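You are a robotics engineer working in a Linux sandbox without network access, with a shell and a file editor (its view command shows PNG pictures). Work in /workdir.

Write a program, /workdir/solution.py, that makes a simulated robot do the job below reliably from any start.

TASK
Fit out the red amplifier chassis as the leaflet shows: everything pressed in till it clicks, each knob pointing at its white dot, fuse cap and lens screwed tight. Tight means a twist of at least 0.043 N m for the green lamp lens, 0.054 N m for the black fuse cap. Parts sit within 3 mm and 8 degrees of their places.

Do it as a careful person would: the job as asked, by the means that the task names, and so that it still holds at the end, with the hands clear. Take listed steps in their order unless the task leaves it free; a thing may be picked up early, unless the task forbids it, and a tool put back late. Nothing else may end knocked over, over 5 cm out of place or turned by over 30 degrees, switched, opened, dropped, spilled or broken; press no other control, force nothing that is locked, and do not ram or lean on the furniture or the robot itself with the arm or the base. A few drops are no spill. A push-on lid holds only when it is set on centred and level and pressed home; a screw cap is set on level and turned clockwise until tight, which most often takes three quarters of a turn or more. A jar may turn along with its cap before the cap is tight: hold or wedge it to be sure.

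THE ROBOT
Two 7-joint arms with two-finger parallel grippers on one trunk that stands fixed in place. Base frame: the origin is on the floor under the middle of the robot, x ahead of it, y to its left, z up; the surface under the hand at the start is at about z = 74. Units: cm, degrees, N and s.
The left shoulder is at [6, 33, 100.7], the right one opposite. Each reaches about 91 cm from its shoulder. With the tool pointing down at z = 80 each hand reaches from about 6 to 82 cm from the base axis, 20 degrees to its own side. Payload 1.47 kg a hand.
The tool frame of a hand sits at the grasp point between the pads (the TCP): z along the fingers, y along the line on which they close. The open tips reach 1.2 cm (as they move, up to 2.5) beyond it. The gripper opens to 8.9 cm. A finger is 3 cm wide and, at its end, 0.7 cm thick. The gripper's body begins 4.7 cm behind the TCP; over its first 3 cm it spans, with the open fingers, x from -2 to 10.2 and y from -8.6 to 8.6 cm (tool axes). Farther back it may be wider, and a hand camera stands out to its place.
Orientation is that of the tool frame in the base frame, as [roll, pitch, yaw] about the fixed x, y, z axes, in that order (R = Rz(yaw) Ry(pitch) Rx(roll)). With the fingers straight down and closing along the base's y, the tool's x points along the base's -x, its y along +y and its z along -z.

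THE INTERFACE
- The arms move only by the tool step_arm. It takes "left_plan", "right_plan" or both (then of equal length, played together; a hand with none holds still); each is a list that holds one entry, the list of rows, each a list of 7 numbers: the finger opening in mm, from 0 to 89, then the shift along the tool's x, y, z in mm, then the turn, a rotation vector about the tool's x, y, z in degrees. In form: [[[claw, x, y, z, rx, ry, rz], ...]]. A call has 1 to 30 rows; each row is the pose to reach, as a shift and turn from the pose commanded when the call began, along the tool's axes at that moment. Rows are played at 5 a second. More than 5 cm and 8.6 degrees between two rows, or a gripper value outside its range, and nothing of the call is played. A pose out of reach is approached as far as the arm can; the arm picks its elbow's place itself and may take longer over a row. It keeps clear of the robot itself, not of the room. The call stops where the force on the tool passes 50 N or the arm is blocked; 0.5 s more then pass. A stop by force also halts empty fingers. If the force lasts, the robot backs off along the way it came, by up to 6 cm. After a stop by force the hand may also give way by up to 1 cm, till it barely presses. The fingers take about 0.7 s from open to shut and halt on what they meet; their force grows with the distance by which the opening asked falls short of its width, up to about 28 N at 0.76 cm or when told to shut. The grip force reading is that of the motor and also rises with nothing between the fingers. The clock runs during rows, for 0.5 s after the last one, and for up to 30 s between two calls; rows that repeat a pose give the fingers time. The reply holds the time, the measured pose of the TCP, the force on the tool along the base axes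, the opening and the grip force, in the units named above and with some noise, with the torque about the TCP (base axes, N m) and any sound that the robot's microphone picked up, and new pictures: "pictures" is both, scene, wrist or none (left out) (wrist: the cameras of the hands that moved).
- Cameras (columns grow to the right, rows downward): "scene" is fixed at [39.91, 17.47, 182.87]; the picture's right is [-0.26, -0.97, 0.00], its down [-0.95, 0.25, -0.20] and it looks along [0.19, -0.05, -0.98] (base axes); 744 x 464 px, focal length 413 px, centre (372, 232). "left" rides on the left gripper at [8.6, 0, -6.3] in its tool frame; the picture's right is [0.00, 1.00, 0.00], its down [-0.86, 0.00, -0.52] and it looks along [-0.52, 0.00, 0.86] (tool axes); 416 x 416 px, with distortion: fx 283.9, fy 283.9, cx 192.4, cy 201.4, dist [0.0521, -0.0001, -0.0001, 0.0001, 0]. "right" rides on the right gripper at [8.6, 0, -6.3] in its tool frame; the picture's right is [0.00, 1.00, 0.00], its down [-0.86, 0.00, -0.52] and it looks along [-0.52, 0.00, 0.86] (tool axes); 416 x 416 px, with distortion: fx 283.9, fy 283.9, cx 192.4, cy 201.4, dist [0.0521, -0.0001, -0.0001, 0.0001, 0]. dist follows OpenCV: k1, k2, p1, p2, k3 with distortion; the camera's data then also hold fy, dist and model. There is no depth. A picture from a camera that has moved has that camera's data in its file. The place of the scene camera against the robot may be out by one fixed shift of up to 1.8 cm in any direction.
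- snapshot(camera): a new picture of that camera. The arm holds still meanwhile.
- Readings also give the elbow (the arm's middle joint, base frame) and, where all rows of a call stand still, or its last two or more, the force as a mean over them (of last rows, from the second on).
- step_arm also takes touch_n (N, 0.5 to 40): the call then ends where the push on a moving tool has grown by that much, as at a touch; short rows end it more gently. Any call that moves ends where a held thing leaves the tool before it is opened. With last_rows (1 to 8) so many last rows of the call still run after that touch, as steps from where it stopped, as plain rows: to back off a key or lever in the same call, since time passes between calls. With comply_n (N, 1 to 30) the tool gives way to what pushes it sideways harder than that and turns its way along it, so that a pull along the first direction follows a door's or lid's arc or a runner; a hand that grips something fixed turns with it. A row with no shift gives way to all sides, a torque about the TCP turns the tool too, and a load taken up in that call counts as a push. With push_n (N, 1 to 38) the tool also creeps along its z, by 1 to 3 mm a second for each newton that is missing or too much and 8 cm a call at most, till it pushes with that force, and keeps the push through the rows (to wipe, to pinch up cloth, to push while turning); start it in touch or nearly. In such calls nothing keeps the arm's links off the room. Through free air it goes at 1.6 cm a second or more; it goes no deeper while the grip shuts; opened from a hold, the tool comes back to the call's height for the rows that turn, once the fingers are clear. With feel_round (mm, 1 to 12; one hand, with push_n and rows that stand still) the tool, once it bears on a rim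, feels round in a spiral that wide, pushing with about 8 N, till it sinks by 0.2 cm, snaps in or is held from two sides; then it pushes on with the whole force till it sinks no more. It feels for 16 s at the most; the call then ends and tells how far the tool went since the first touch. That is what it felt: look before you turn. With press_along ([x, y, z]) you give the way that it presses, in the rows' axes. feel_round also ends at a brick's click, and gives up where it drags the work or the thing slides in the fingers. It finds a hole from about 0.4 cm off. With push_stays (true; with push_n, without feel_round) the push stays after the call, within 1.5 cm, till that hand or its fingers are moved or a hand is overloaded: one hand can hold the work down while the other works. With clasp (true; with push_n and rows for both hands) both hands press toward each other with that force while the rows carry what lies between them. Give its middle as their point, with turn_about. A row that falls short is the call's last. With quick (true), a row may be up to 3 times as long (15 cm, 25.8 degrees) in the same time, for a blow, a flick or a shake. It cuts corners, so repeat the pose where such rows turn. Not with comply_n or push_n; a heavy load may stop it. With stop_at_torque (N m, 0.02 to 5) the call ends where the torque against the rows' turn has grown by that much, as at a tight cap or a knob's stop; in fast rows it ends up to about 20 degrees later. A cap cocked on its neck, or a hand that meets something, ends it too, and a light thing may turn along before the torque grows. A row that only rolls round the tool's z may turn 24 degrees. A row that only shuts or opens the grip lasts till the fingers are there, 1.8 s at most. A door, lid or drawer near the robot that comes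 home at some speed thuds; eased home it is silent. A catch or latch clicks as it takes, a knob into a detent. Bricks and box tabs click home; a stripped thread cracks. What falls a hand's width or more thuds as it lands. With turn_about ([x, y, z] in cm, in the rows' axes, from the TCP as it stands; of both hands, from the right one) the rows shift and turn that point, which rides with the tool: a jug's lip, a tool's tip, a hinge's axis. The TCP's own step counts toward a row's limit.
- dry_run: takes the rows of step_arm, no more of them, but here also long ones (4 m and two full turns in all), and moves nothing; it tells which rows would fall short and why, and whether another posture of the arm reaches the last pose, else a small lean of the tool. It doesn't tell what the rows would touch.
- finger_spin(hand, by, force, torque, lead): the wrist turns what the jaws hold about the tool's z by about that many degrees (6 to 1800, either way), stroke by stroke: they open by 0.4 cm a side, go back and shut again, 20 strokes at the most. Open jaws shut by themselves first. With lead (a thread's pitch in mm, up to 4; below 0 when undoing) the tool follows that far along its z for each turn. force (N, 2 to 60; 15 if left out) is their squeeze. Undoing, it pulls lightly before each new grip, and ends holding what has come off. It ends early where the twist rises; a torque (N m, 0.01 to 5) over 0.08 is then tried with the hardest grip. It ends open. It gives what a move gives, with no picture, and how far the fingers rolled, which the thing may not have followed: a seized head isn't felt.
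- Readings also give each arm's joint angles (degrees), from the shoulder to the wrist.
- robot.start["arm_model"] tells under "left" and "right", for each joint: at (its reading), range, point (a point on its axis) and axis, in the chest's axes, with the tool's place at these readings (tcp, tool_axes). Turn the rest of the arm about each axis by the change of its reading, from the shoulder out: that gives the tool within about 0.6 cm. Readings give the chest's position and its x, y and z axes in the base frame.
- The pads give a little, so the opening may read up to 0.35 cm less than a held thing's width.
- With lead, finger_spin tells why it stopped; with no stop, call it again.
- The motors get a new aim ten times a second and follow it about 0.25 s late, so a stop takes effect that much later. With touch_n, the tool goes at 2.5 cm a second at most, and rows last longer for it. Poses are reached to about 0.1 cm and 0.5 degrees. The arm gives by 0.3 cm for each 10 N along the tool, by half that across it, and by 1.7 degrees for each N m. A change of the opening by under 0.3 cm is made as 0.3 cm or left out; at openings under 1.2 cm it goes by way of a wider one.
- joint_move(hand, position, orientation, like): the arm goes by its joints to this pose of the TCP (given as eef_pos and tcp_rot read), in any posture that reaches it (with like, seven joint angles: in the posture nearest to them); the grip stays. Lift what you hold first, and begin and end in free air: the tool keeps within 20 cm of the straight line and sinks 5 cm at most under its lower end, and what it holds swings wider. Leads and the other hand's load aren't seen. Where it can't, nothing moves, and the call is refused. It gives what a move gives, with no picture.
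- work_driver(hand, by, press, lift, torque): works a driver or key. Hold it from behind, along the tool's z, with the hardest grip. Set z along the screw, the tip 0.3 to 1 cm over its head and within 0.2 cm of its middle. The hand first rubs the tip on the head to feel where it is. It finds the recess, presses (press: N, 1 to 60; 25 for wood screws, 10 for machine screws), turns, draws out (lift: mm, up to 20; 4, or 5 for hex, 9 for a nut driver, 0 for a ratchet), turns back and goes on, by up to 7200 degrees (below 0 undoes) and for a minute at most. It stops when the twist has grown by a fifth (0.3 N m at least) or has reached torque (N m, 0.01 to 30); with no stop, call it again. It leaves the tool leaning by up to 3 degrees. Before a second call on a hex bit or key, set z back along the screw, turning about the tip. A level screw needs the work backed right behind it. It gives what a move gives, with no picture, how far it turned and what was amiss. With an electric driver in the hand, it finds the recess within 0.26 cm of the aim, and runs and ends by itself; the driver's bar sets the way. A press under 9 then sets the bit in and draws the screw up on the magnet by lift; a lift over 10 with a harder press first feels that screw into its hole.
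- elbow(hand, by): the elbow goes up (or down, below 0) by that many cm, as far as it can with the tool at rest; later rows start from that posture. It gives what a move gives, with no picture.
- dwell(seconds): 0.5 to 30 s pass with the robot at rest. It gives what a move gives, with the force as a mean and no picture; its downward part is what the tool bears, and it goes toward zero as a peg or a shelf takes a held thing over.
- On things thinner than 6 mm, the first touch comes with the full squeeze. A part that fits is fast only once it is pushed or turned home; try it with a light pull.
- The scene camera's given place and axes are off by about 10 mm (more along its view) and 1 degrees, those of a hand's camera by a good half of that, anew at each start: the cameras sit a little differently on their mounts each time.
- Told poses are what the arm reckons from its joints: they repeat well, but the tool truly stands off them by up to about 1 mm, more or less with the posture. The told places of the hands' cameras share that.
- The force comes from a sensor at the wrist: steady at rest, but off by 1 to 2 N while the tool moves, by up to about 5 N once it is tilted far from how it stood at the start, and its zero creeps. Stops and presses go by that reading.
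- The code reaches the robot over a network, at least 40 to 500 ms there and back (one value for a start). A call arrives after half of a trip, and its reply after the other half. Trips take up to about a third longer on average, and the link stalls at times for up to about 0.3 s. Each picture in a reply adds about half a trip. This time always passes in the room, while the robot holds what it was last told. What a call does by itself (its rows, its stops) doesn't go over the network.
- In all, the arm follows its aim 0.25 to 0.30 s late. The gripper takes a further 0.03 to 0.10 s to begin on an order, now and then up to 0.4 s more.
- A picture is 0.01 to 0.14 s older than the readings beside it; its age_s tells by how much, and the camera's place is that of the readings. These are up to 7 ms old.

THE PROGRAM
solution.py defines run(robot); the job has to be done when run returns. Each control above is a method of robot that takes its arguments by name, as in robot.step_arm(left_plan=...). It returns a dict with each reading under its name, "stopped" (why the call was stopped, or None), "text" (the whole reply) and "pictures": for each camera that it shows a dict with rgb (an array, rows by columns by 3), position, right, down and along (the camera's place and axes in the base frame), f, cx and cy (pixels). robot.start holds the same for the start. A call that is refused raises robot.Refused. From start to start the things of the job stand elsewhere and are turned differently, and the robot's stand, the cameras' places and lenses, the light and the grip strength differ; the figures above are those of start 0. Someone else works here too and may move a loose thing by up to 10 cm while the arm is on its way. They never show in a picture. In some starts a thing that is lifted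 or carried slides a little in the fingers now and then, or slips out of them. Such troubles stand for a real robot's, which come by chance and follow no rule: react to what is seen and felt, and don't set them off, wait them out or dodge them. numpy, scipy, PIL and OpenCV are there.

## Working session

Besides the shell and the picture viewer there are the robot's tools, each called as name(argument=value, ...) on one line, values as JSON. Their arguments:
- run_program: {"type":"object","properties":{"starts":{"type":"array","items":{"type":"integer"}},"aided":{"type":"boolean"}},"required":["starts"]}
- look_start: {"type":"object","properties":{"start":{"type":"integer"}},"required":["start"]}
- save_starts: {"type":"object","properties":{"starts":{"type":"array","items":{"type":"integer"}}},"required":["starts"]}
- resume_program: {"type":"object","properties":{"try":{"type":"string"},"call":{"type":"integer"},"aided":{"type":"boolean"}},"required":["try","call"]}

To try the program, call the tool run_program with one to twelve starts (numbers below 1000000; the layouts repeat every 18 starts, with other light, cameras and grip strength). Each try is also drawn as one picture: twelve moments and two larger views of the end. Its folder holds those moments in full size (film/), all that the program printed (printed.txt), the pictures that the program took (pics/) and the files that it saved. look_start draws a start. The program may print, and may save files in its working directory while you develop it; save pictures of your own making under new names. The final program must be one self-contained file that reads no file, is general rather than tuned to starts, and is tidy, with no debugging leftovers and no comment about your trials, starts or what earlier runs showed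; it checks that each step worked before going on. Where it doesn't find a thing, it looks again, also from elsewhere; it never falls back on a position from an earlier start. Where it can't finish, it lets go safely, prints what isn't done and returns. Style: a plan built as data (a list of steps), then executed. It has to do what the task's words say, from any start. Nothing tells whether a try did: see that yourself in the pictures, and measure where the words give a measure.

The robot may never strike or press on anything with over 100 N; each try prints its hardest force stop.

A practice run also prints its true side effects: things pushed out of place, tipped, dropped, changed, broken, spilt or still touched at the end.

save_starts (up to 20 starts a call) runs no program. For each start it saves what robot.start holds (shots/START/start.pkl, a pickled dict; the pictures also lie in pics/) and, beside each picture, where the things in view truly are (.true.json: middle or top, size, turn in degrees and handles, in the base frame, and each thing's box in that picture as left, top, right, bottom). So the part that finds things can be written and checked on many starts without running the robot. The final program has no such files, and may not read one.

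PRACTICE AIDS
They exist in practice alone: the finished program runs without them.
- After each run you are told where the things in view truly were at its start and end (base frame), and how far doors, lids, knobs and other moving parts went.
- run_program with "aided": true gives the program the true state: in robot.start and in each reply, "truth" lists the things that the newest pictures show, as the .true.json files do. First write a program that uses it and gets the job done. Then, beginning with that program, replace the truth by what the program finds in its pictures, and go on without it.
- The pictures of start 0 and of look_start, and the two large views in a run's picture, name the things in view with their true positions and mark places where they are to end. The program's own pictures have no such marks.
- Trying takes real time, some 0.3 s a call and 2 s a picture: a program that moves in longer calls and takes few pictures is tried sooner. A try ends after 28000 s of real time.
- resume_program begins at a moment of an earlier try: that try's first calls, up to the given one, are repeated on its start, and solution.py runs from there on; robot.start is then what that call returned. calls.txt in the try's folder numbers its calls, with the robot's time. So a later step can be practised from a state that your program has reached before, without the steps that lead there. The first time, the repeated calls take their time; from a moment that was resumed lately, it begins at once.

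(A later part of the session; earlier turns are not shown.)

```bash
cd /workdir && ls && wc -l src/*.py solution.py && cat mk.sh && cat tr.sh
```

```text
addw.py
ba.py
cal.pkl
cal0.pkl
cams0.pkl
carve.pkl
carve.py
ce.py
ce2.py
ce3.py
ce4.py
common.py
dbg.py
dbg2.py
dbg3.py
dbg4.py
det.pkl
draw.py
ed.py
est.pkl
kin_test.py
lg.py
lv.py
m.py
mk.sh
mkres.py
mkworlds.py
mock.py
mock2.py
mont.py
ov.py
pics
pv.py
runs
shots
solution.py
src
src_v28
start0
t1.py
tr.py
tr.sh
v1.py
v2.py
v3.py
v4.py
v5.py
v6.py
v7.py
v8.py
vi.py
w1.py
w2.py
w3.py
w4.py
w5.py
worlds.pkl
    93 src/a_head.py
   198 src/b_robot.py
   165 src/c_things.py
   253 src/d_hand.py
    26 src/e1.py
    20 src/e10.py
    19 src/e11.py
    16 src/e2.py
    22 src/e3.py
    16 src/e4.py
    17 src/e5.py
    73 src/e6.py
    12 src/e7.py
    20 src/e8.py
    29 src/e9.py
   371 src/e_plan.py
   196 src/f_view.py
   283 src/g_parts.py
   189 src/h_eyes.py
   369 src/i_job.py
     8 src/r.py
    41 src/x_exp.py
   131 src/x_hand.py
    47 src/x_kin.py
    69 src/x_lib.py
    32 src/x_log.py
  2149 solution.py
  4864 total
cd /workdir; F="src/a_head.py src/b_robot.py src/c_things.py src/d_hand.py src/f_view.py src/g_parts.py src/h_eyes.py src/e_plan.py src/i_job.py"
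if [ "$1" = final ]; then cat $F | grep -v '#L$' > solution.py; else cat $F src/x_log.py $(for f in "$@"; do echo src/$f.py; done) > solution.py; fi; python3 -m py_compile solution.py && rm -rf __pycache__
# tr.sh run : troubles with the last move before each
python3 - "$@" <<'P'
import sys,re,glob
for r in sys.argv[1:]:
  for d in sorted(glob.glob(f'/workdir/runs/{r}')):
    L=open(d+'/log.txt').read().split('\n'); print('---',d.split('/')[-1]); last=''; n=0
    for i,l in enumerate(L):
        if l.startswith('=='): last=re.sub(r'(\.\d)\d',r'\1',re.sub(' +',' ',l[3:])).replace('[ ','[').replace(' ]',']')
        if l.startswith('TROUBLE'):
            t=L[i+1]; m=re.search(r't ([\d.]+) (\[[^]]*\])',t); why=re.sub(r'.*gap \S+ \S+ ?','',t)[:45]
            print(f'{i}:',l[8:],'|',last,'| t',m.group(1),re.sub(r'(\.\d)\d',r'\1',m.group(2)),why,L[i+2].strip()); last='"'
        if re.search('refused|strayed|no way  ',l): n+=1
    print('  refused/strayed',n)
P
```

```bash
cd /workdir && cat src/a_head.py src/b_robot.py src/c_things.py
```

```text
"""Fits out the amplifier chassis as its leaflet shows. Lengths are in cm, angles in degrees."""
from contextlib import suppress
from dataclasses import dataclass
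from itertools import islice

import cv2
import numpy as np
from scipy import ndimage
from scipy.optimize import least_squares
from scipy.spatial.transform import Rotation

HANDS = ("left", "right")
X, Y, Z = np.eye(3)


class Trouble(Exception):
    """A step did not go as planned."""


class NoWay(Trouble):
    """The arm cannot be brought into a posture."""


# ---------------------------------------------------------------- geometry

def unit(v):
    v = np.asarray(v, float)
    return v / np.linalg.norm(v, axis=-1, keepdims=True)


def turn(axis, degrees):
    return Rotation.from_rotvec(np.asarray(axis, float) * degrees, degrees=True).as_matrix()


def rotvec(R):
    return Rotation.from_matrix(R).as_rotvec(degrees=True)


def pose(p=(0, 0, 0), R=None):
    T = np.eye(4)
    T[:3, 3] = p
    if R is not None:
        T[:3, :3] = R
    return T


def inverse(T):
    return pose(-T[:3, :3].T @ T[:3, 3], T[:3, :3].T)


def apply(T, points):
    return np.asarray(points, float) @ T[:3, :3].T + T[:3, 3]


def shifted(T, d):
    return pose(T[:3, 3] + d, T[:3, :3])


def between(A, B, t):
    """The pose at the fraction t of the straight way from A to B."""
    w = rotvec(A[:3, :3].T @ B[:3, :3])
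    return pose(A[:3, 3] + t * (B[:3, 3] - A[:3, 3]), A[:3, :3] @ turn(w, t))


def apart(A, B):
    """Distance and angle between two poses."""
    return np.linalg.norm(A[:3, 3] - B[:3, 3]), np.linalg.norm(rotvec(A[:3, :3].T @ B[:3, :3]))


def along(p, axis):
    """A pose at p with its z along the axis and its y level."""
    z = unit(axis)
    y = Y if abs(z[2]) > 0.9 else unit(np.cross(Z, z))
    x = unit(np.cross(y, z))
    return pose(p, np.c_[x, np.cross(z, x), z])


def heading(v):
    return np.degrees(np.arctan2(v[1], v[0]))


def level(degrees):
    return np.array([np.cos(np.radians(degrees)), np.sin(np.radians(degrees)), 0.0])


def wrap(degrees):
    return (degrees + 180.0) % 360.0 - 180.0


def pointing(yaw, lean=0.0, roll=0.0):
    """Tool axes: fingers down, leant toward the heading yaw, camera ahead of them at roll 0."""
    return turn(Z, yaw) @ turn(Y, -lean) @ np.diag([1.0, -1.0, -1.0]) @ turn(Z, roll)


# ---------------------------------------------------------------- the robot's body

# Spheres round the left arm with all joints at zero: link, offset from the shoulder, radius.
ARM_SPHERES = np.array([
    (1, 0, -7.5, 1, 6.3), (1, 0, -7.5, 10, 6.2), (1, 0, -1, 11, 5.8), (1, 0, 0, 17, 5.2),
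    (2, 0.5, 0, 23, 5.3), (2, 5.3, -2.5, 29.3, 5.8), (3, 5.3, 6, 29.3, 5.8), (3, 1.4, 6, 33.7, 5.4),
    (3, -2.5, 6, 38, 5.7), (3, -2.5, 0, 38.5, 5.4), (3, -2.5, 0, 44, 4.8),
    (4, -2.5, 0.5, 49, 4.7), (4, -2.5, 4, 53, 3.4), (4, -2.5, 6.5, 56.5, 3.1), (4, -2.5, 6.8, 60, 3.5),
    (4, -2.5, 5.5, 63.5, 4.5), (5, -2.5, -1.5, 63.5, 5.0), (5, -6.5, 0, 64.8, 4.9),
    (5, -9.8, 0, 64.3, 5.0), (5, -10.1, 0, 68.5, 4.4)])
LINK_ROOM = ARM_SPHERES[:, 4] + np.where(np.arange(len(ARM_SPHERES)) < 15, 3.0, 1.0)     # radii with a safe margin
CAMERA_IN_TOOL = pose((8.6, 0, -6.3), np.c_[Y, unit((-0.8562, 0, -0.5166)), unit((-0.5166, 0, 0.8562))])
PAD_LENGTH = 3.8
BODY = 40               # the hand's spheres from this one on lie behind the pads


def tip_reach(gap):
    """How far the finger tips stand beyond the TCP at this opening."""
    return np.sqrt(5.5 ** 2 - (gap / 2 - 0.9) ** 2) - 3.0


def hand_spheres(gap):
    """Spheres (x, y, z, radius) that fill the gripper and its camera, in tool axes."""
    tip, half = tip_reach(gap), gap / 2
    swing = np.arcsin((half - 0.9) / 5.5) + 0.3
    out = [(x * (1.55 - r), s * (half + r), tip - back, r) for s in (-1, 1) for x in (-1, -0.33, 0.33, 1)
           for back, r in ((0.35, 0.35), (0.95, 0.4), (1.7, 0.5), (2.5, 0.52), (3.3, 0.55))]
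    for s in (-1, 1):
        out += [(x, s * (half + 1.1), tip - 4.5, 0.8) for x in (-0.8, 0.8)]
        out += [(x, s * (1.3 + share * (half - 0.7)), share * (tip + 3) - 8.4, 0.65) for x in (-1.4, 0, 1.4) for share in (0.5, 0.75)]
        out += [(0, s * (half + 2.5), tip - 6.0, 1.0),
                (0, s * (3.5 + 5.3 * np.sin(swing)), -9.06 + 5.3 * np.cos(swing), 0.9)]
    out += [(x, y, -5.6, 1.0) for x in (-1.1, 1.1) for y in np.linspace(-4, 4, 6)]
    for z, r in ((-7.3, 2.5), (-10, 3.0), (-12.7, 3.5)):
        out += [(0, y * (5.2 - r), z, r) for y in (-1, 0, 1)]
    out += [(0, 0, -16.5, 4.2), (0, 4.6, -16.3, 1.5), (0, -4.6, -16.3, 1.5),
            (9.3, 0, -7.4, 2.2), (7, 0, -9.2, 0.9), (5, 0, -10.6, 0.9)]
    out += [(-5.1, y, z, 1.6) for y in (-0.9, 0.9) for z in (-8.3, -10.3)]
    return np.array(out)


class Arm:
    """Kinematics of one arm; every method takes a batch of postures."""

    def __init__(self, start, side):
        model = start["arm_model"][side]
        points, axes = np.array(model["point"], float), unit(model["axis"])
        tool = pose(model["tcp"], np.array(model["tool_axes"], float).T)
        for j, angle in enumerate(model["at"]):
            R = turn(axes[j], -angle)
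            back = pose(points[j] - R @ points[j], R)
            points[j + 1:], axes[j + 1:] = apply(back, points[j + 1:]), axes[j + 1:] @ R.T
            tool = back @ tool
        chest = np.array(start["chest position"], float)
        self.points, self.axes = points + chest, np.round(axes)
        self.tool = pose(tool[:3, 3] + chest, np.round(tool[:3, :3]))
        self.shoulder = self.points[0]
        self.mirror = 1 if side == "left" else -1
        self.low, self.high = (np.array(model["range"], float) + [6, -6]).T
        self.low[3], self.high[3], self.low[5] = 24.0, 155.0, -78.0
        self.link = ARM_SPHERES[:, 0].astype(int)
        self.centres = ARM_SPHERES[:, 1:4] * [1, self.mirror, 1] + self.shoulder
        self.cross = np.array([np.cross(np.eye(3), a) for a in self.axes])

    def frames(self, q):
        q = np.radians(np.atleast_2d(q))[..., None, None]
        step = np.tile(np.eye(4), (len(q), 7, 1, 1))
        step[..., :3, :3] += np.sin(q) * self.cross + (1 - np.cos(q)) * (self.cross @ self.cross)
        step[..., :3, 3] = self.points - (step[..., :3, :3] @ self.points[..., None])[..., 0]
        for j in range(1, 7):
            step[:, j] = step[:, j - 1] @ step[:, j]
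        return step

    def forward(self, q):
        return self.frames(q)[:, 6] @ self.tool

    def spheres(self, q):
        """Centres of the arm's spheres, and the tool's poses."""
        F = self.frames(q)
        L = F[:, self.link]
        return (L[..., :3, :3] @ self.centres[..., None])[..., 0] + L[..., :3, 3], F[:, 6] @ self.tool

    def jacobian(self, F):
        axes = (F[..., :3, :3] @ self.axes[..., None])[..., 0]
        points = (F[..., :3, :3] @ self.points[..., None])[..., 0] + F[..., :3, 3]
        tip = (F[:, 6] @ self.tool)[:, None, :3, 3]
        return np.concatenate([np.cross(axes, tip - points), 20 * axes], 2)

    def agility(self, q):
        """How far the postures are from a singular one."""
        return np.linalg.svd(self.jacobian(self.frames(q)), compute_uv=False)[:, -1]

    def solve(self, q, target, rounds=40):
        """Postures near q that put the tool at the target(s), and whether each got there."""
        q = np.array(np.atleast_2d(q), float)
        target = np.broadcast_to(target, (len(q), 4, 4))
        miss = np.full(len(q), np.inf)
        live = np.arange(len(q))
        for _ in range(rounds):
            F = self.frames(q[live])
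            T, goal = F[:, 6] @ self.tool, target[live]
            spin = Rotation.from_matrix(goal[:, :3, :3] @ T[:, :3, :3].transpose(0, 2, 1)).as_rotvec()
            error = np.c_[goal[:, :3, 3] - T[:, :3, 3], 20 * spin]
            miss[live] = np.linalg.norm(error, axis=1)
            going = miss[live] > 0.01
            if not going.any():
                break
            live, J, error = live[going], self.jacobian(F[going]), error[going]
            error *= np.minimum(1, 12 / miss[live])[:, None]
            change = J @ np.linalg.solve(J.transpose(0, 2, 1) @ J + 0.4 * np.eye(6), error[..., None])
            q[live] = np.clip(q[live] + np.degrees(change[..., 0]), self.low, self.high)
        return q, miss < 0.05

    def follow(self, q, poses):
        """The postures that rows through these poses lead to, and whether all were reached."""
        q = np.atleast_2d(q)
        way, fine = [], np.ones(len(q), bool)
        for T in poses:
            nxt, reached = self.solve(q, T, 12)
            fine &= reached & (np.abs(nxt - q).max(1) < 25)
            q = nxt
            way.append(q)
        return np.stack(way, 1), fine

    def seeds(self, target):
        """Elbow-up postures to start from, with the wrist bent either way."""
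        wrist = target[:3, 3] - 24.7 * target[:3, 2] - self.shoulder
        base = -self.mirror * heading(wrist)
        reach = np.clip(np.linalg.norm(wrist), 25, 64)
        lift, bend = np.interp(reach, [25, 45, 64], [-40, 5, 60]), np.interp(reach, [25, 45, 64], [140, 110, 40])
        return np.array([(base + a, lift, -1.3 * a, bend, j5, j6, j7)
                         for a in (-50, -25, 0, 25, 50) for j5, j6 in ((0, 50), (0, -40), (-110, 40), (110, 40))
                         for j7 in (-90, 90)])

    def within_reach(self, targets, spare=0.0):
        """A quick test that leaves out poses which no posture can reach."""
        z = targets[:, :3, 2]
        d = targets[:, :3, 3] - 24.67 * z - self.shoulder
        axial = (d * z).sum(1)
        radial = np.sqrt(np.maximum((d * d).sum(1) - axial ** 2, 0))
        return np.hypot(radial - 7.6, axial) < 64.6 - spare


# ---------------------------------------------------------------- obstacles

class Solids:
    """Boxes (pose, half sizes) and cylinders (pose of the middle, radius, half length)."""

    def __init__(self, boxes=(), cylinders=()):
        self.boxes, self.cylinders = list(boxes), list(cylinders)

    def __add__(self, other):
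        return Solids(self.boxes + other.boxes, self.cylinders + other.cylinders)

    def clearance(self, centres, radii):
        """The least gap between the solids and each of a batch of sphere sets."""
        least = np.full(len(centres), 4.0)
        centres = centres.astype(np.float32)
        middle = centres.mean(1)
        span = np.linalg.norm(centres - middle[:, None], axis=2).max(1) + radii.max()
        for T, *size in self.boxes + self.cylinders:
            near = np.flatnonzero(self.distance(middle, T, size) - span < least)
            if len(near):
                gaps = (self.distance(centres[near], T, size) - radii).min(1)
                least[near] = np.minimum(least[near], gaps)
        return least

    @staticmethod
    def distance(points, T, size):
        local = (points - T[:3, 3].astype(np.float32)) @ T[:3, :3].astype(np.float32)
        x, y, z = np.abs(local[..., 0]), np.abs(local[..., 1]), np.abs(local[..., 2])
        if len(size) == 1:
            out = [x - float(size[0][0]), y - float(size[0][1]), z - float(size[0][2])]
        else:
            out = [np.hypot(x, y) - float(size[0]), z - float(size[1])]
        outside = np.sqrt(sum(np.maximum(o, 0) ** 2 for o in out))
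        return outside + np.minimum(np.maximum.reduce(out), 0)


def box(low, high, frame=np.eye(4)):
    low, high = np.array(low, float), np.array(high, float)
    return frame @ pose((low + high) / 2), (high - low) / 2


def cylinder(frame, radius, bottom, top):
    return frame @ pose((0, 0, (bottom + top) / 2)), radius, (top - bottom) / 2


def carried(poses, spheres):
    """Centres of spheres given in tool axes, for a batch of tool poses."""
    return spheres[:, :3] @ poses[:, :3, :3].transpose(0, 2, 1) + poses[:, None, :3, 3]



def sphere_gaps(a, a_radii, b, b_radii):
    """The least gap between two batches of sphere sets."""
    return (np.linalg.norm(a[:, :, None] - b[:, None], axis=3) - a_radii[:, None] - b_radii).min((1, 2))


# ---------------------------------------------------------------- the things of the job

@dataclass(frozen=True, eq=False)
class Kind:
    """A kind of part. Its frame lies at the middle of its foot, with z up its axis."""
    name: str
    count: int
    outline: tuple          # (height, radius) from the foot to the top
    width: float            # where the pads take it
    lows: tuple             # heights for the pads' lowest corner when it stands
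    middles: tuple = ()     # heights for the middle of the pads when it lies
    rest: tuple = ()        # lying: height of the foot's middle, and slope of the axis
    holes: tuple = ()       # its holes in the rack, along the bench's y
    pins: float = 0.0       # how far its foot goes into such a hole

    @property
    def length(self):
        return self.outline[-1][0]

    @property
    def girth(self):
        """The width that open fingers have to pass."""
        return max(self.width, 2 * max(r for z, r in self.outline if z > min(self.lows)))

    @property
    def spheres(self):
        """Spheres (x, y, z, radius) that fill it."""
        heights, radii = np.array(self.outline).T
        z = np.linspace(0.4, self.length - 0.4, int(self.length) + 1)
        r = np.minimum(np.interp(z, heights, radii), np.minimum(z, self.length - z))
        body = np.c_[0 * z, 0 * z, z, r]
        return np.r_[body, [(0, 1.4, 1.5, 0.45), (0, -0.7, 1.4, 0.6)]] if self is KNOB else body


CAPACITOR = Kind("filter capacitor", 1, ((0, 0.95), (1.1, 0.95), (1.1, 1.55), (1.8, 1.55), (1.8, 1.75), (7.3, 1.75)),
                 3.5, (3.4, 4.4), (4.2, 5.2), (1.75, 0), (5.25,), 1.1)
RECTIFIER = Kind("rectifier valve", 1, ((0, 0.95), (1.1, 0.95), (1.1, 1.65), (3.3, 1.65), (3.3, 1.5), (6.3, 1.95),
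                                        (9.2, 1.45), (10.0, 1.0), (10.4, 0)),
                 3.9, (4.6,), (6.3,), (1.57, 2.8), (11.8,), 1.1)
OUTPUT = Kind("output valve", 2, ((0, 0.95), (1.1, 0.95), (1.1, 1.6), (3.2, 1.6), (3.2, 1.47), (7.6, 1.47),
                                  (8.3, 1.0), (8.6, 0)),
              2.95, (3.8, 4.8), (5.2, 6.0), (1.64, -1.6), (18.4, 25.0), 1.1)
PREAMP = Kind("preamp valve", 3, ((0, 0.6), (0.75, 0.6), (0.75, 1.03), (4.7, 1.03), (5.7, 0)),
              2.0, (1.9, 2.8), (3.0, 3.7), (1.0, 0), (31.1, 36.3, 41.5), 0.75)
CAN = Kind("shielding can", 3, ((0, 1.35), (6.2, 1.35)), 2.7, (2.4, 3.6), (3.4, 4.4), (1.35, 0))
FUSE = Kind("fuse", 1, ((0, 0.32), (3.2, 0.32)), 0.63, (2.0,), (2.4,), (0.32, 0), (0.0,), 1.6)
LENS = Kind("lamp lens", 1, ((0, 1.02), (0.7, 1.02), (0.7, 0.8), (1.2, 0.8), (1.7, 0.4)), 2.0, (0.17,))
CAP = Kind("fuse cap", 1, ((0, 1.03), (2.0, 1.03), (2.4, 0.9)), 2.0, (0.7, 1.25), (1.4,), (1.03, 0))
KNOB = Kind("knob", 5, ((0, 0.95), (0.9, 0.7), (2.0, 0.6)), 1.2, (1.2,))
KINDS = (CAPACITOR, RECTIFIER, OUTPUT, PREAMP, CAN, FUSE, LENS, CAP, KNOB)


@dataclass(eq=False)
class Part:
    kind: Kind
    frame: np.ndarray
    fitted: bool = False    # in its seat, whether fast or not
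    turned: float = 0.0     # how far it has been screwed on

    @property
    def stands(self):
        return self.frame[2, 2] > 0.8

    @property
    def middle(self):
        return apply(self.frame, (0, 0, self.kind.length / 2))

    def solids(self):
        if self.kind is KNOB:
            return Solids([box((-0.6, -1.27, 0.8), (0.6, 1.8, 2), self.frame)], [cylinder(self.frame, 0.95, 0, 0.8)])
        outline = self.kind.outline
        return Solids((), [cylinder(self.frame, max(r, s), a, b)
                           for (a, r), (b, s) in zip(outline, outline[1:]) if b > a])


def lying(kind, place, yaw):
    """The frame of a part that lies on a level top with its middle over place and its top toward yaw."""
    height, slope = kind.rest
    R = turn(Z, yaw) @ turn(Y, 90 - slope)
    return pose(np.asarray(place) - level(yaw) * kind.length / 2 + height * Z, R)


@dataclass(frozen=True)
class Step:
    """One step of the leaflet; seat is where the part's foot ends, in the chassis's frame."""
    name: str
    kind: Kind
    seat: tuple
    travel: float           # from the first touch to the seat
    way: str = "press"      # press in till it clicks, cover a valve till it clicks, drop in, or screw
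    torque: float = 0.0     # N m at which a screwed part is tight


RACK_TOP = 1.6
DECK = 5.8
VALVE_ROW, CONTROL_ROW = 0.6, -6.3
PREAMPS = (-18.0, -11.8, -5.6)
SHAFTS = (-18.5, -12.9, -7.3, -1.7, 3.9)
OCTALS = ((-16.5, 6.9), (17.5, VALVE_ROW), (9.5, VALVE_ROW), (2.0, VALVE_ROW))
LAMP, FUSE_HOLDER = (11.0, CONTROL_ROW), (17.5, CONTROL_ROW)
CHASSIS = ((-22, -10, 0), (22, 10, DECK))
# Where the chassis can be gripped, at its transformers: place, heading of the line between the pads, width.
HANDLES = (((-2.3, 7.3), 90, 4.7), ((13.7, 7.3), 90, 4.7), ((-2.3, 7.3), 0, 7.0))

PLAN = [
    Step("filter capacitor", CAPACITOR, (*OCTALS[0], 6.0), 1.1),
    Step("rectifier valve", RECTIFIER, (*OCTALS[1], 6.0), 1.1),
    *[Step(f"output valve {n}", OUTPUT, (*at, 6.0), 1.1) for n, at in enumerate(OCTALS[2:], 1)],
    *[Step(f"preamp valve {n}", PREAMP, (x, VALVE_ROW, 5.95), 0.75) for n, x in enumerate(PREAMPS, 1)],
    *[Step(f"shielding can {n}", CAN, (x, VALVE_ROW, 5.95), 5.7, "cover") for n, x in enumerate(PREAMPS, 1)],
    Step("fuse", FUSE, (*FUSE_HOLDER, 5.85), 1.9, "drop"),
    Step("lamp lens", LENS, (*LAMP, 6.05), 1.25, "screw", 0.043),
    Step("fuse cap", CAP, (*FUSE_HOLDER, 7.05), 2.1, "screw", 0.054),
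    *[Step(f"knob {n}", KNOB, (x, CONTROL_ROW, 6.1), 1.05) for n, x in enumerate(SHAFTS, 1)],
]

# The bench top and the rack, in the bench's frame: on the top, under the fuse's hole of the rack.
BENCH = ((-11.5, -13.5, -4), (76, 56.5, 0))
RACK = ((-2.07, -1.68, 0), (2.07, 44.03, RACK_TOP))


class World:
    """What is known of the workplace."""

    def __init__(self, bench, chassis):
        self.bench, self.chassis, self.parts = bench, chassis, []
        self.placed = {}                # the part in each step's seat
        self.reserved = Solids()        # where the chassis is about to go

    def room(self):
        boxes = [BENCH, RACK, ((-90, 57, -74), (90, 90, 150)), ((-13, -90, -74), (90, -14.5, 70)),
                 ((36, -14, 0), (76, 57, 30))]
        return Solids([box(*b, self.bench) for b in boxes] + [box((-20, -48, 60), (17, 48, 74))])

    def bare_chassis(self):
        boxes = [CHASSIS, ((9, 6, DECK), (18.4, 8.6, 11)), ((9.8, 4.9, DECK), (17.6, 9.7, 10.3)),
                 ((-5.8, 6, DECK), (1.2, 8.6, 9.8)), ((-5.2, 4.9, DECK), (0.6, 9.7, 9.3))]
        posts = [(at, 1.75, 7.1) for at in OCTALS] + [((x, VALVE_ROW), 1.1, 6.7) for x in PREAMPS]
        posts += [((x, CONTROL_ROW), 0.3, 7.15) for x in SHAFTS]
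        posts += [(LAMP, 0.7, 6.55), (LAMP, 0.35, 7.3), (FUSE_HOLDER, 1.1, 7.1), (FUSE_HOLDER, 0.66, 7.75)]
        return Solids([box(*b, self.chassis) for b in boxes],
                      [cylinder(self.chassis @ pose((*at, 0)), r, DECK, top) for at, r, top in posts])

    def solids(self, without=()):
        return sum((p.solids() for p in self.parts if p not in without), self.room() + self.bare_chassis())

    def seat(self, step):
        return self.chassis @ pose(step.seat)

    def move_chassis(self, frame):
        for part in self.parts:
            if part.fitted:
                part.frame = frame @ inverse(self.chassis) @ part.frame
        self.chassis = frame

    def on_deck(self, part):
        return part.frame[2, 3] > self.chassis[2, 3] + DECK - 0.5

    def holes(self, kind):
        return [self.bench @ pose((0, y, RACK_TOP - kind.pins)) for y in kind.holes]

    def loose(self, kind=None):
        return [p for p in self.parts if not p.fitted and kind in (None, p.kind)]
```

```bash
cd /workdir && cat src/d_hand.py src/x_log.py
```

```text
# ---------------------------------------------------------------- moving a hand

class Hand:
    """One arm with its gripper: straight moves by rows, and swings by joints round the obstacles."""

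    def __init__(self, robot, side, readings):
        self.robot, self.side, self.readings = robot, side, readings
        self.arm = Arm(robot.start, side)
        self.opening = min(self.gap, 8.9)
        self.load = np.zeros((0, 4))
        self.other, self.clicked = None, False
        self.shunned = []                   # postures that the robot would not take
        self.random = np.random.default_rng(0)

    def read(self, name):
        return np.array(self.readings[f"{self.side}_{name}"], float)

    @property
    def pose(self):
        return pose(self.read("eef_pos"), Rotation.from_euler("xyz", self.read("tcp_rot"), degrees=True).as_matrix())

    @property
    def joints(self):
        return self.read("joint angles")

    @property
    def gap(self):
        return float(self.read("finger_gap"))

    def call(self, control, **arguments):
        self.readings.update(getattr(self.robot, control)(**arguments))
        heard = self.readings["text"].partition("heard:")[2].partition("\n")[0]
        self.clicked |= "snap" in heard or "click" in heard
        if heard: log('    heard', heard[:80])  #L
        return not self.readings["stopped"]

    def play(self, shifts, turns, **options):
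        """One call of rows, given in cm and degrees along the tool's axes; False where it was stopped."""
        rows = np.c_[np.full(len(shifts), 10.0 * self.opening), 10 * np.array(shifts), turns]
        return self.call("step_arm", **{f"{self.side}_plan": [rows.tolist()]}, **options)

    def move(self, target, step=2.0, **options):
        """Goes straight to the target; False where it was stopped on the way."""
        for _ in range(6):
            change = inverse(self.pose) @ target
            shift, spin = change[:3, 3], rotvec(change[:3, :3])
            rows = int(max(np.linalg.norm(shift) / step, np.linalg.norm(spin) / 6)) + 1
            share = np.arange(1, min(rows, 30) + 1)[:, None] / rows
            if not self.play(share * shift, share * spin, **options):
                return False
            if rows <= 30:
                break
        return True

    def shift(self, by, step=2.0, **options):
        return self.move(shifted(self.pose, by), step, **options)

    def approach(self, target, step, touch):
        """Goes straight toward the target until it touches something; tells how far short it ends."""
        short = np.inf
        for _ in range(4):
            before = short
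            arrived = self.move(target, step, touch_n=touch)
            short = apart(self.pose, target)[0]
            if arrived or before - short < 0.15:
                break
        return short

    def grip(self, opening):
        """Drives the fingers toward this opening and tells where they halt."""
        self.opening = float(np.clip(opening, 0, 8.9))
        self.play(np.zeros((4, 3)), np.zeros((4, 3)))
        return self.gap

    def wrench(self, readings=3):
        """Force and torque on the tool at rest, along its own axes."""
        taken = []
        for _ in range(readings):
            self.call("dwell", seconds=0.5)
            taken.append([self.read("wrist_force"), self.read("ft_torque")])
        return np.mean(taken, 0) @ self.pose[:3, :3]

    def force(self, zero):
        """The force on the tool, in the base frame, over that of the wrench zero."""
        return self.read("wrist_force") - self.pose[:3, :3] @ zero[0]

    def bear_down(self, zero, centre):
        """Presses a little harder, straight down over this point."""
        aside = 0.02 * self.force(zero) + 0.5 * (centre - self.pose[:3, 3])
        self.shift((*aside[:2], -0.25), 0.15)

    def ease(self, zero):
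        """Gives way until the tool no longer presses on anything."""
        for _ in range(12):
            if np.linalg.norm(self.force(zero)) < 4:
                break
            self.shift(0.025 * self.force(zero), 0.3)

    def haul(self, step, zero):
        """Makes this small move in the base frame with a gripped load, bearing it a little and letting it turn."""
        torque = self.read("ft_torque") - self.pose[:3, :3] @ zero[1]
        target = nudged(step @ self.pose, (0, 0, 0.8 * torque[2]))[0]
        self.move(shifted(target, 0.012 * (self.force(zero)[2] + 7) * Z), 0.15)

    def turn_down(self, axis, degrees, **options):
        """Turns clockwise about the upright through this point; False where it was stopped."""
        start, rows = self.pose, int(np.ceil(abs(degrees) / 2))
        pivot = apply(inverse(start), (*axis[:2], start[2, 3]))
        turns = np.outer(np.arange(1, rows + 1) * -degrees / rows, start[2, :3])
        return self.play(np.zeros((rows, 3)), turns, turn_about=pivot.tolist(), **options)

    def feel_in(self, force, radius):
        """Presses straight down, feeling round for the hole."""
        self.play(np.zeros((3, 3)), np.zeros((3, 3)), push_n=force, feel_round=10 * radius,
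                  press_along=(-self.pose[2, :3]).tolist())

    def clearance(self, q, solids, gap=None, load=None):
        """The least gap between the arm, the hand or its load and anything else, for a batch of postures."""
        links, tools = self.arm.spheres(q)
        hand = hand_spheres(self.gap if gap is None else gap)
        spheres = np.r_[hand, self.load if load is None else load]
        radii = ARM_SPHERES[:, 4]
        room = np.minimum(solids.clearance(links, LINK_ROOM), solids.clearance(carried(tools, spheres), spheres[:, 3]))
        front = np.concatenate([links[:, -4:], carried(tools, hand[-24:])], 1)
        front_radii = np.r_[radii[-4:], hand[-24:, 3]]
        column = np.broadcast_to(self.arm.shoulder - np.outer((0, 9, 18), Z), (len(links), 3, 3))
        own = sphere_gaps(front, front_radii, np.concatenate([links[:, :7], column], 1), np.r_[radii[:7], 8, 7, 7])
        far_links, far_tool = self.other.arm.spheres(self.other.joints)
        far = np.concatenate([far_links, carried(far_tool, hand[-24:])], 1)
        other = sphere_gaps(np.concatenate([links, front], 1), np.r_[radii, front_radii], far, np.r_[radii, hand[-24:, 3]])
        shunned = [np.abs(np.atleast_2d(q) - posture).max(1) / 4 - 3 for posture in self.shunned]
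        return np.minimum.reduce([room, own - 1.5, other - 5, *shunned])

    def posture(self, poses, solids, gap=None):
        """The best posture at the first pose from which rows lead through the others, or None."""
        arm, now = self.arm, self.joints
        q, reached = arm.solve(np.r_[arm.seeds(poses[0]), [now]], poses[0], 50)
        q = q[reached]
        if not len(q):
            return None
        way, fine = arm.follow(q, poses)
        flat = way.reshape(-1, 7)
        agility = arm.agility(flat).reshape(len(q), -1).min(1)
        clear = self.clearance(flat, Solids(), gap, np.zeros((0, 4)))
        clear = np.minimum(clear, solids.clearance(arm.spheres(flat)[0], LINK_ROOM) - 0.5)
        clear = clear.reshape(len(q), -1).min(1)
        fine &= (agility > (2.5 if len(poses) > 1 else 1.0)) & (clear > 0)
        cost = (4 * np.maximum(0, 1 - agility / 5) - 0.5 * np.minimum(clear, 2) + np.abs(q - now).sum(1) / 200
                + np.abs(q[:, [2, 4, 6]]).max(1) / 100 + np.abs(q[:, 2]) / 100)
        return q[np.argmin(np.where(fine, cost, np.inf))] if fine.any() else None

    def route(self, goal, groups):
        """Postures between which the joints may run evenly to the goal, or None: two trees grown toward each other."""
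        start = self.joints
        ends = [self.clearance(np.array([start, goal]), group) for group in groups]

        def free(a, b):
            q = np.linspace(a, b, int(np.abs(a - b).max() / 1.5) + 2)
            slack = np.abs(q[:, None] - [start, goal]).max(2) / 10 - 0.15
            return all((self.clearance(q, group) >= np.minimum((end + slack).min(1), 1.8)).all() for group, end in zip(groups, ends))

        if free(start, goal):
            return [goal]
        trees = [[(start, None)], [(goal, None)]]
        low = np.maximum(np.minimum(start, goal) - 40, self.arm.low)
        high = np.minimum(np.maximum(start, goal) + 40, self.arm.high)
        for n in range(1500):
            aim = self.random.uniform(low, high)
            near = min(trees[n % 2], key=lambda node: np.linalg.norm(node[0] - aim))
            new = near[0] + (aim - near[0]) * min(1, self.random.uniform(5, 25) / np.abs(aim - near[0]).max())
            if not free(near[0], new):
                continue
            trees[n % 2].append((new, near))
            meet = min(trees[1 - n % 2], key=lambda node: np.linalg.norm(node[0] - new))
            if free(new, meet[0]):
                halves = []
                for node in ((new, near), meet)[::1 - 2 * (n % 2)]:
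                    halves.append([])
                    while node:
                        halves[-1].append(node[0])
                        node = node[1]
                way, out = halves[0][::-1] + halves[1], []
                while len(way) > 1:
                    way = way[next(k for k in range(len(way) - 1, 0, -1) if k == 1 or free(way[0], way[k])):]
                    out.append(way[0])
                return out
        return None

    def climb(self, groups):
        """Goes straight up out of a tight place, as far as that helps."""
        q, rooms = self.joints, []
        for height in range(15):
            way, fine = self.arm.follow(q, [shifted(self.arm.forward(self.joints)[0], height * Z)])
            q, room = way[0, 0], np.array([self.clearance(way[0], group)[0] for group in groups])
            if height and (not fine[0] or self.arm.agility(q)[0] < 2 or room[0] < min(rooms[0][0] - 0.2, 1)):
                break
            rooms.append(room)
        least = np.min(rooms, 1)
        height = np.argmax(least >= min(1.5, least.max() - 0.2))
        if height:
            self.shift(height * Z, 1.5)

    def swing(self, goal, *groups):
        """Goes to a posture, round the first group of solids and as far as may be round the others."""
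        if np.abs(goal - self.joints).max() > 3:
            self.climb(groups)
        for _ in range(4):
            way = self.route(goal, groups)
            if way and all(map(self.run_joints, way)):
                return
            if not way or np.array_equal(self.shunned[-1], goal):
                break
        log('    no way', self.joints, goal.round(0), way is None)  #L
        self.shunned.append(goal)
        raise NoWay("the arm finds no way")

    def run_joints(self, goal, splits=0):
        """One leg of a route, in pieces that keep the tool near a straight line; False where the arm does not follow."""
        start = self.joints
        tools = self.arm.forward(np.linspace(start, goal, 9))
        track = tools[:, :3, 3]
        bow = np.linalg.norm(track - np.linspace(track[0], track[-1], 9), axis=1).max()
        sag = min(track[0, 2], track[-1, 2]) - track[:, 2].min()
        if splits < 5 and (bow > 8 or sag > 2 or np.abs(goal - start).max() > 100):
            return self.run_joints((start + goal) / 2, splits + 1) and self.run_joints(goal, splits + 1)
        try:
            if not self.call("joint_move", hand=self.side, position=track[-1].tolist(), like=goal.tolist(),
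                             orientation=Rotation.from_matrix(tools[-1, :3, :3]).as_euler("xyz", True).tolist()):
                raise Trouble("the arm was stopped on its way")
            if np.ptp(self.arm.spheres([self.joints, goal])[0], axis=0).max() < 2.5:
                return True
            log('    strayed', goal.round(0), self.joints)  #L
        except self.robot.Refused:
            log('    refused', start, goal.round(0), splits)  #L
            if splits < 2:
                return self.run_joints((start + goal) / 2, 2) and self.run_joints(goal, 2)
        self.shunned.append(goal)
        return False

    def go(self, poses, *groups):
        """Swings to the first of these poses that it can take; False if there is none."""
        solids = sum(groups, Solids())
        spheres = np.r_[hand_spheres(self.gap), self.load]
        poses = np.array(poses)
        fine = self.arm.within_reach(poses) & (solids.clearance(carried(poses, spheres), spheres[:, 3]) > 1.5)
        postures = (self.posture([T], solids) for T in poses[fine])
        for q in islice((q for q in postures if q is not None), 5):
            with suppress(NoWay):
                self.swing(q, *groups)
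                return True
        return False

import pickle, builtins, time, json
_LOG=open('log.txt','w'); PICS=[]; TRUTH=[[]]; T0=time.time()
def log(*a): builtins.print(*a,file=_LOG,flush=True)
np.set_printoptions(precision=2,suppress=True,linewidth=170)
def note(h,tag):
    st=h.readings; s=h.side
    log(' ',tag,'t',st['clock'],st[s+'_eef_pos'],'F',st[s+'_wrist_force'],'T',st[s+'_ft_torque'],'gap',st[s+'_finger_gap'],st[s+'_grasp_force'],(st['stopped'] or '').partition('): ')[2][:50])
NAMES={'capacitor':CAPACITOR,'rectifier':RECTIFIER,'output':OUTPUT,'preamp':PREAMP,'shielding':CAN,'cartridge':FUSE,'lens':LENS,'fuse cap':CAP,'knob':KNOB}
def kindof(x): return next((v for n,v in NAMES.items() if n in x['name']),None)
def keep(eyes):
    h=eyes.hand; r=h.readings; t=r.get('truth') or []
    TRUTH[0]=t+[o for o in TRUTH[0] if not any(o['name']==x['name'] and (np.linalg.norm(np.subtract(o['centre'],x['centre']))<1 or 'chassis' in x['name']) for x in t)]
    p=dict(r['pictures'][h.side]); w=eyes.world; log(f'      #{len(PICS)}') if 0 else 0
    PICS.append(dict(pic={k:v for k,v in p.items() if k!='rgb'},truth=t,pose=h.pose,gap=h.gap,mount=eyes.mount,t=r['clock'],load=h.load,
                     world=w and (w.bench,w.chassis,[(KINDS.index(q.kind),q.frame,q.fitted) for q in w.parts]),png=cv2.imencode('.png',np.asarray(p['rgb']))[1]))
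def near(kind,c):
    return min([x for x in TRUTH[0] if kindof(x) is kind],key=lambda x:np.linalg.norm(c-x['centre']),default=None)
def off(p):
    c=p.middle+(0.28*p.frame[:3,1] if p.kind is KNOB else 0); x=near(p.kind,c)
    return f"#{len(PICS)-1} err {c-x['centre'] if x else ''}"
def choff(w):
    x=next((x for x in TRUTH[0] if 'chassis' in x['name']),None)
    return f"err {w.chassis[:2,3]-x['centre'][:2]} {wrap(heading(w.chassis[:3,0])-x['yaw']):.1f}" if x else ''
def held(job):
    p=Part(job.part.kind,job.held_frame); x=near(p.kind,p.middle); return off(p)+(f" tilt {x['tilt']}" if x else '')
def result(job,p):
    x=near(p.kind,p.middle); return off(p)+(f" tilt {x['tilt']} yaw {wrap(x['yaw']-heading(job.world.chassis[:3,0])):.0f}" if x else '')+f" real {time.time()-T0:.0f}s"
def dump(): pickle.dump(PICS,open('log.pkl','wb'))
def gtag(m):
    g=m.grasp; t=np.degrees(np.arcsin(m.pick.frame[2,1]))
    return ('E' if g.width!=m.part.kind.width else f"{np.degrees(np.arccos(min(1,-g.tool[2,2]))):.0f}"+('' if g.firm else 'w'))+(f't{t:.0f}' if abs(t)>3 else '')
```

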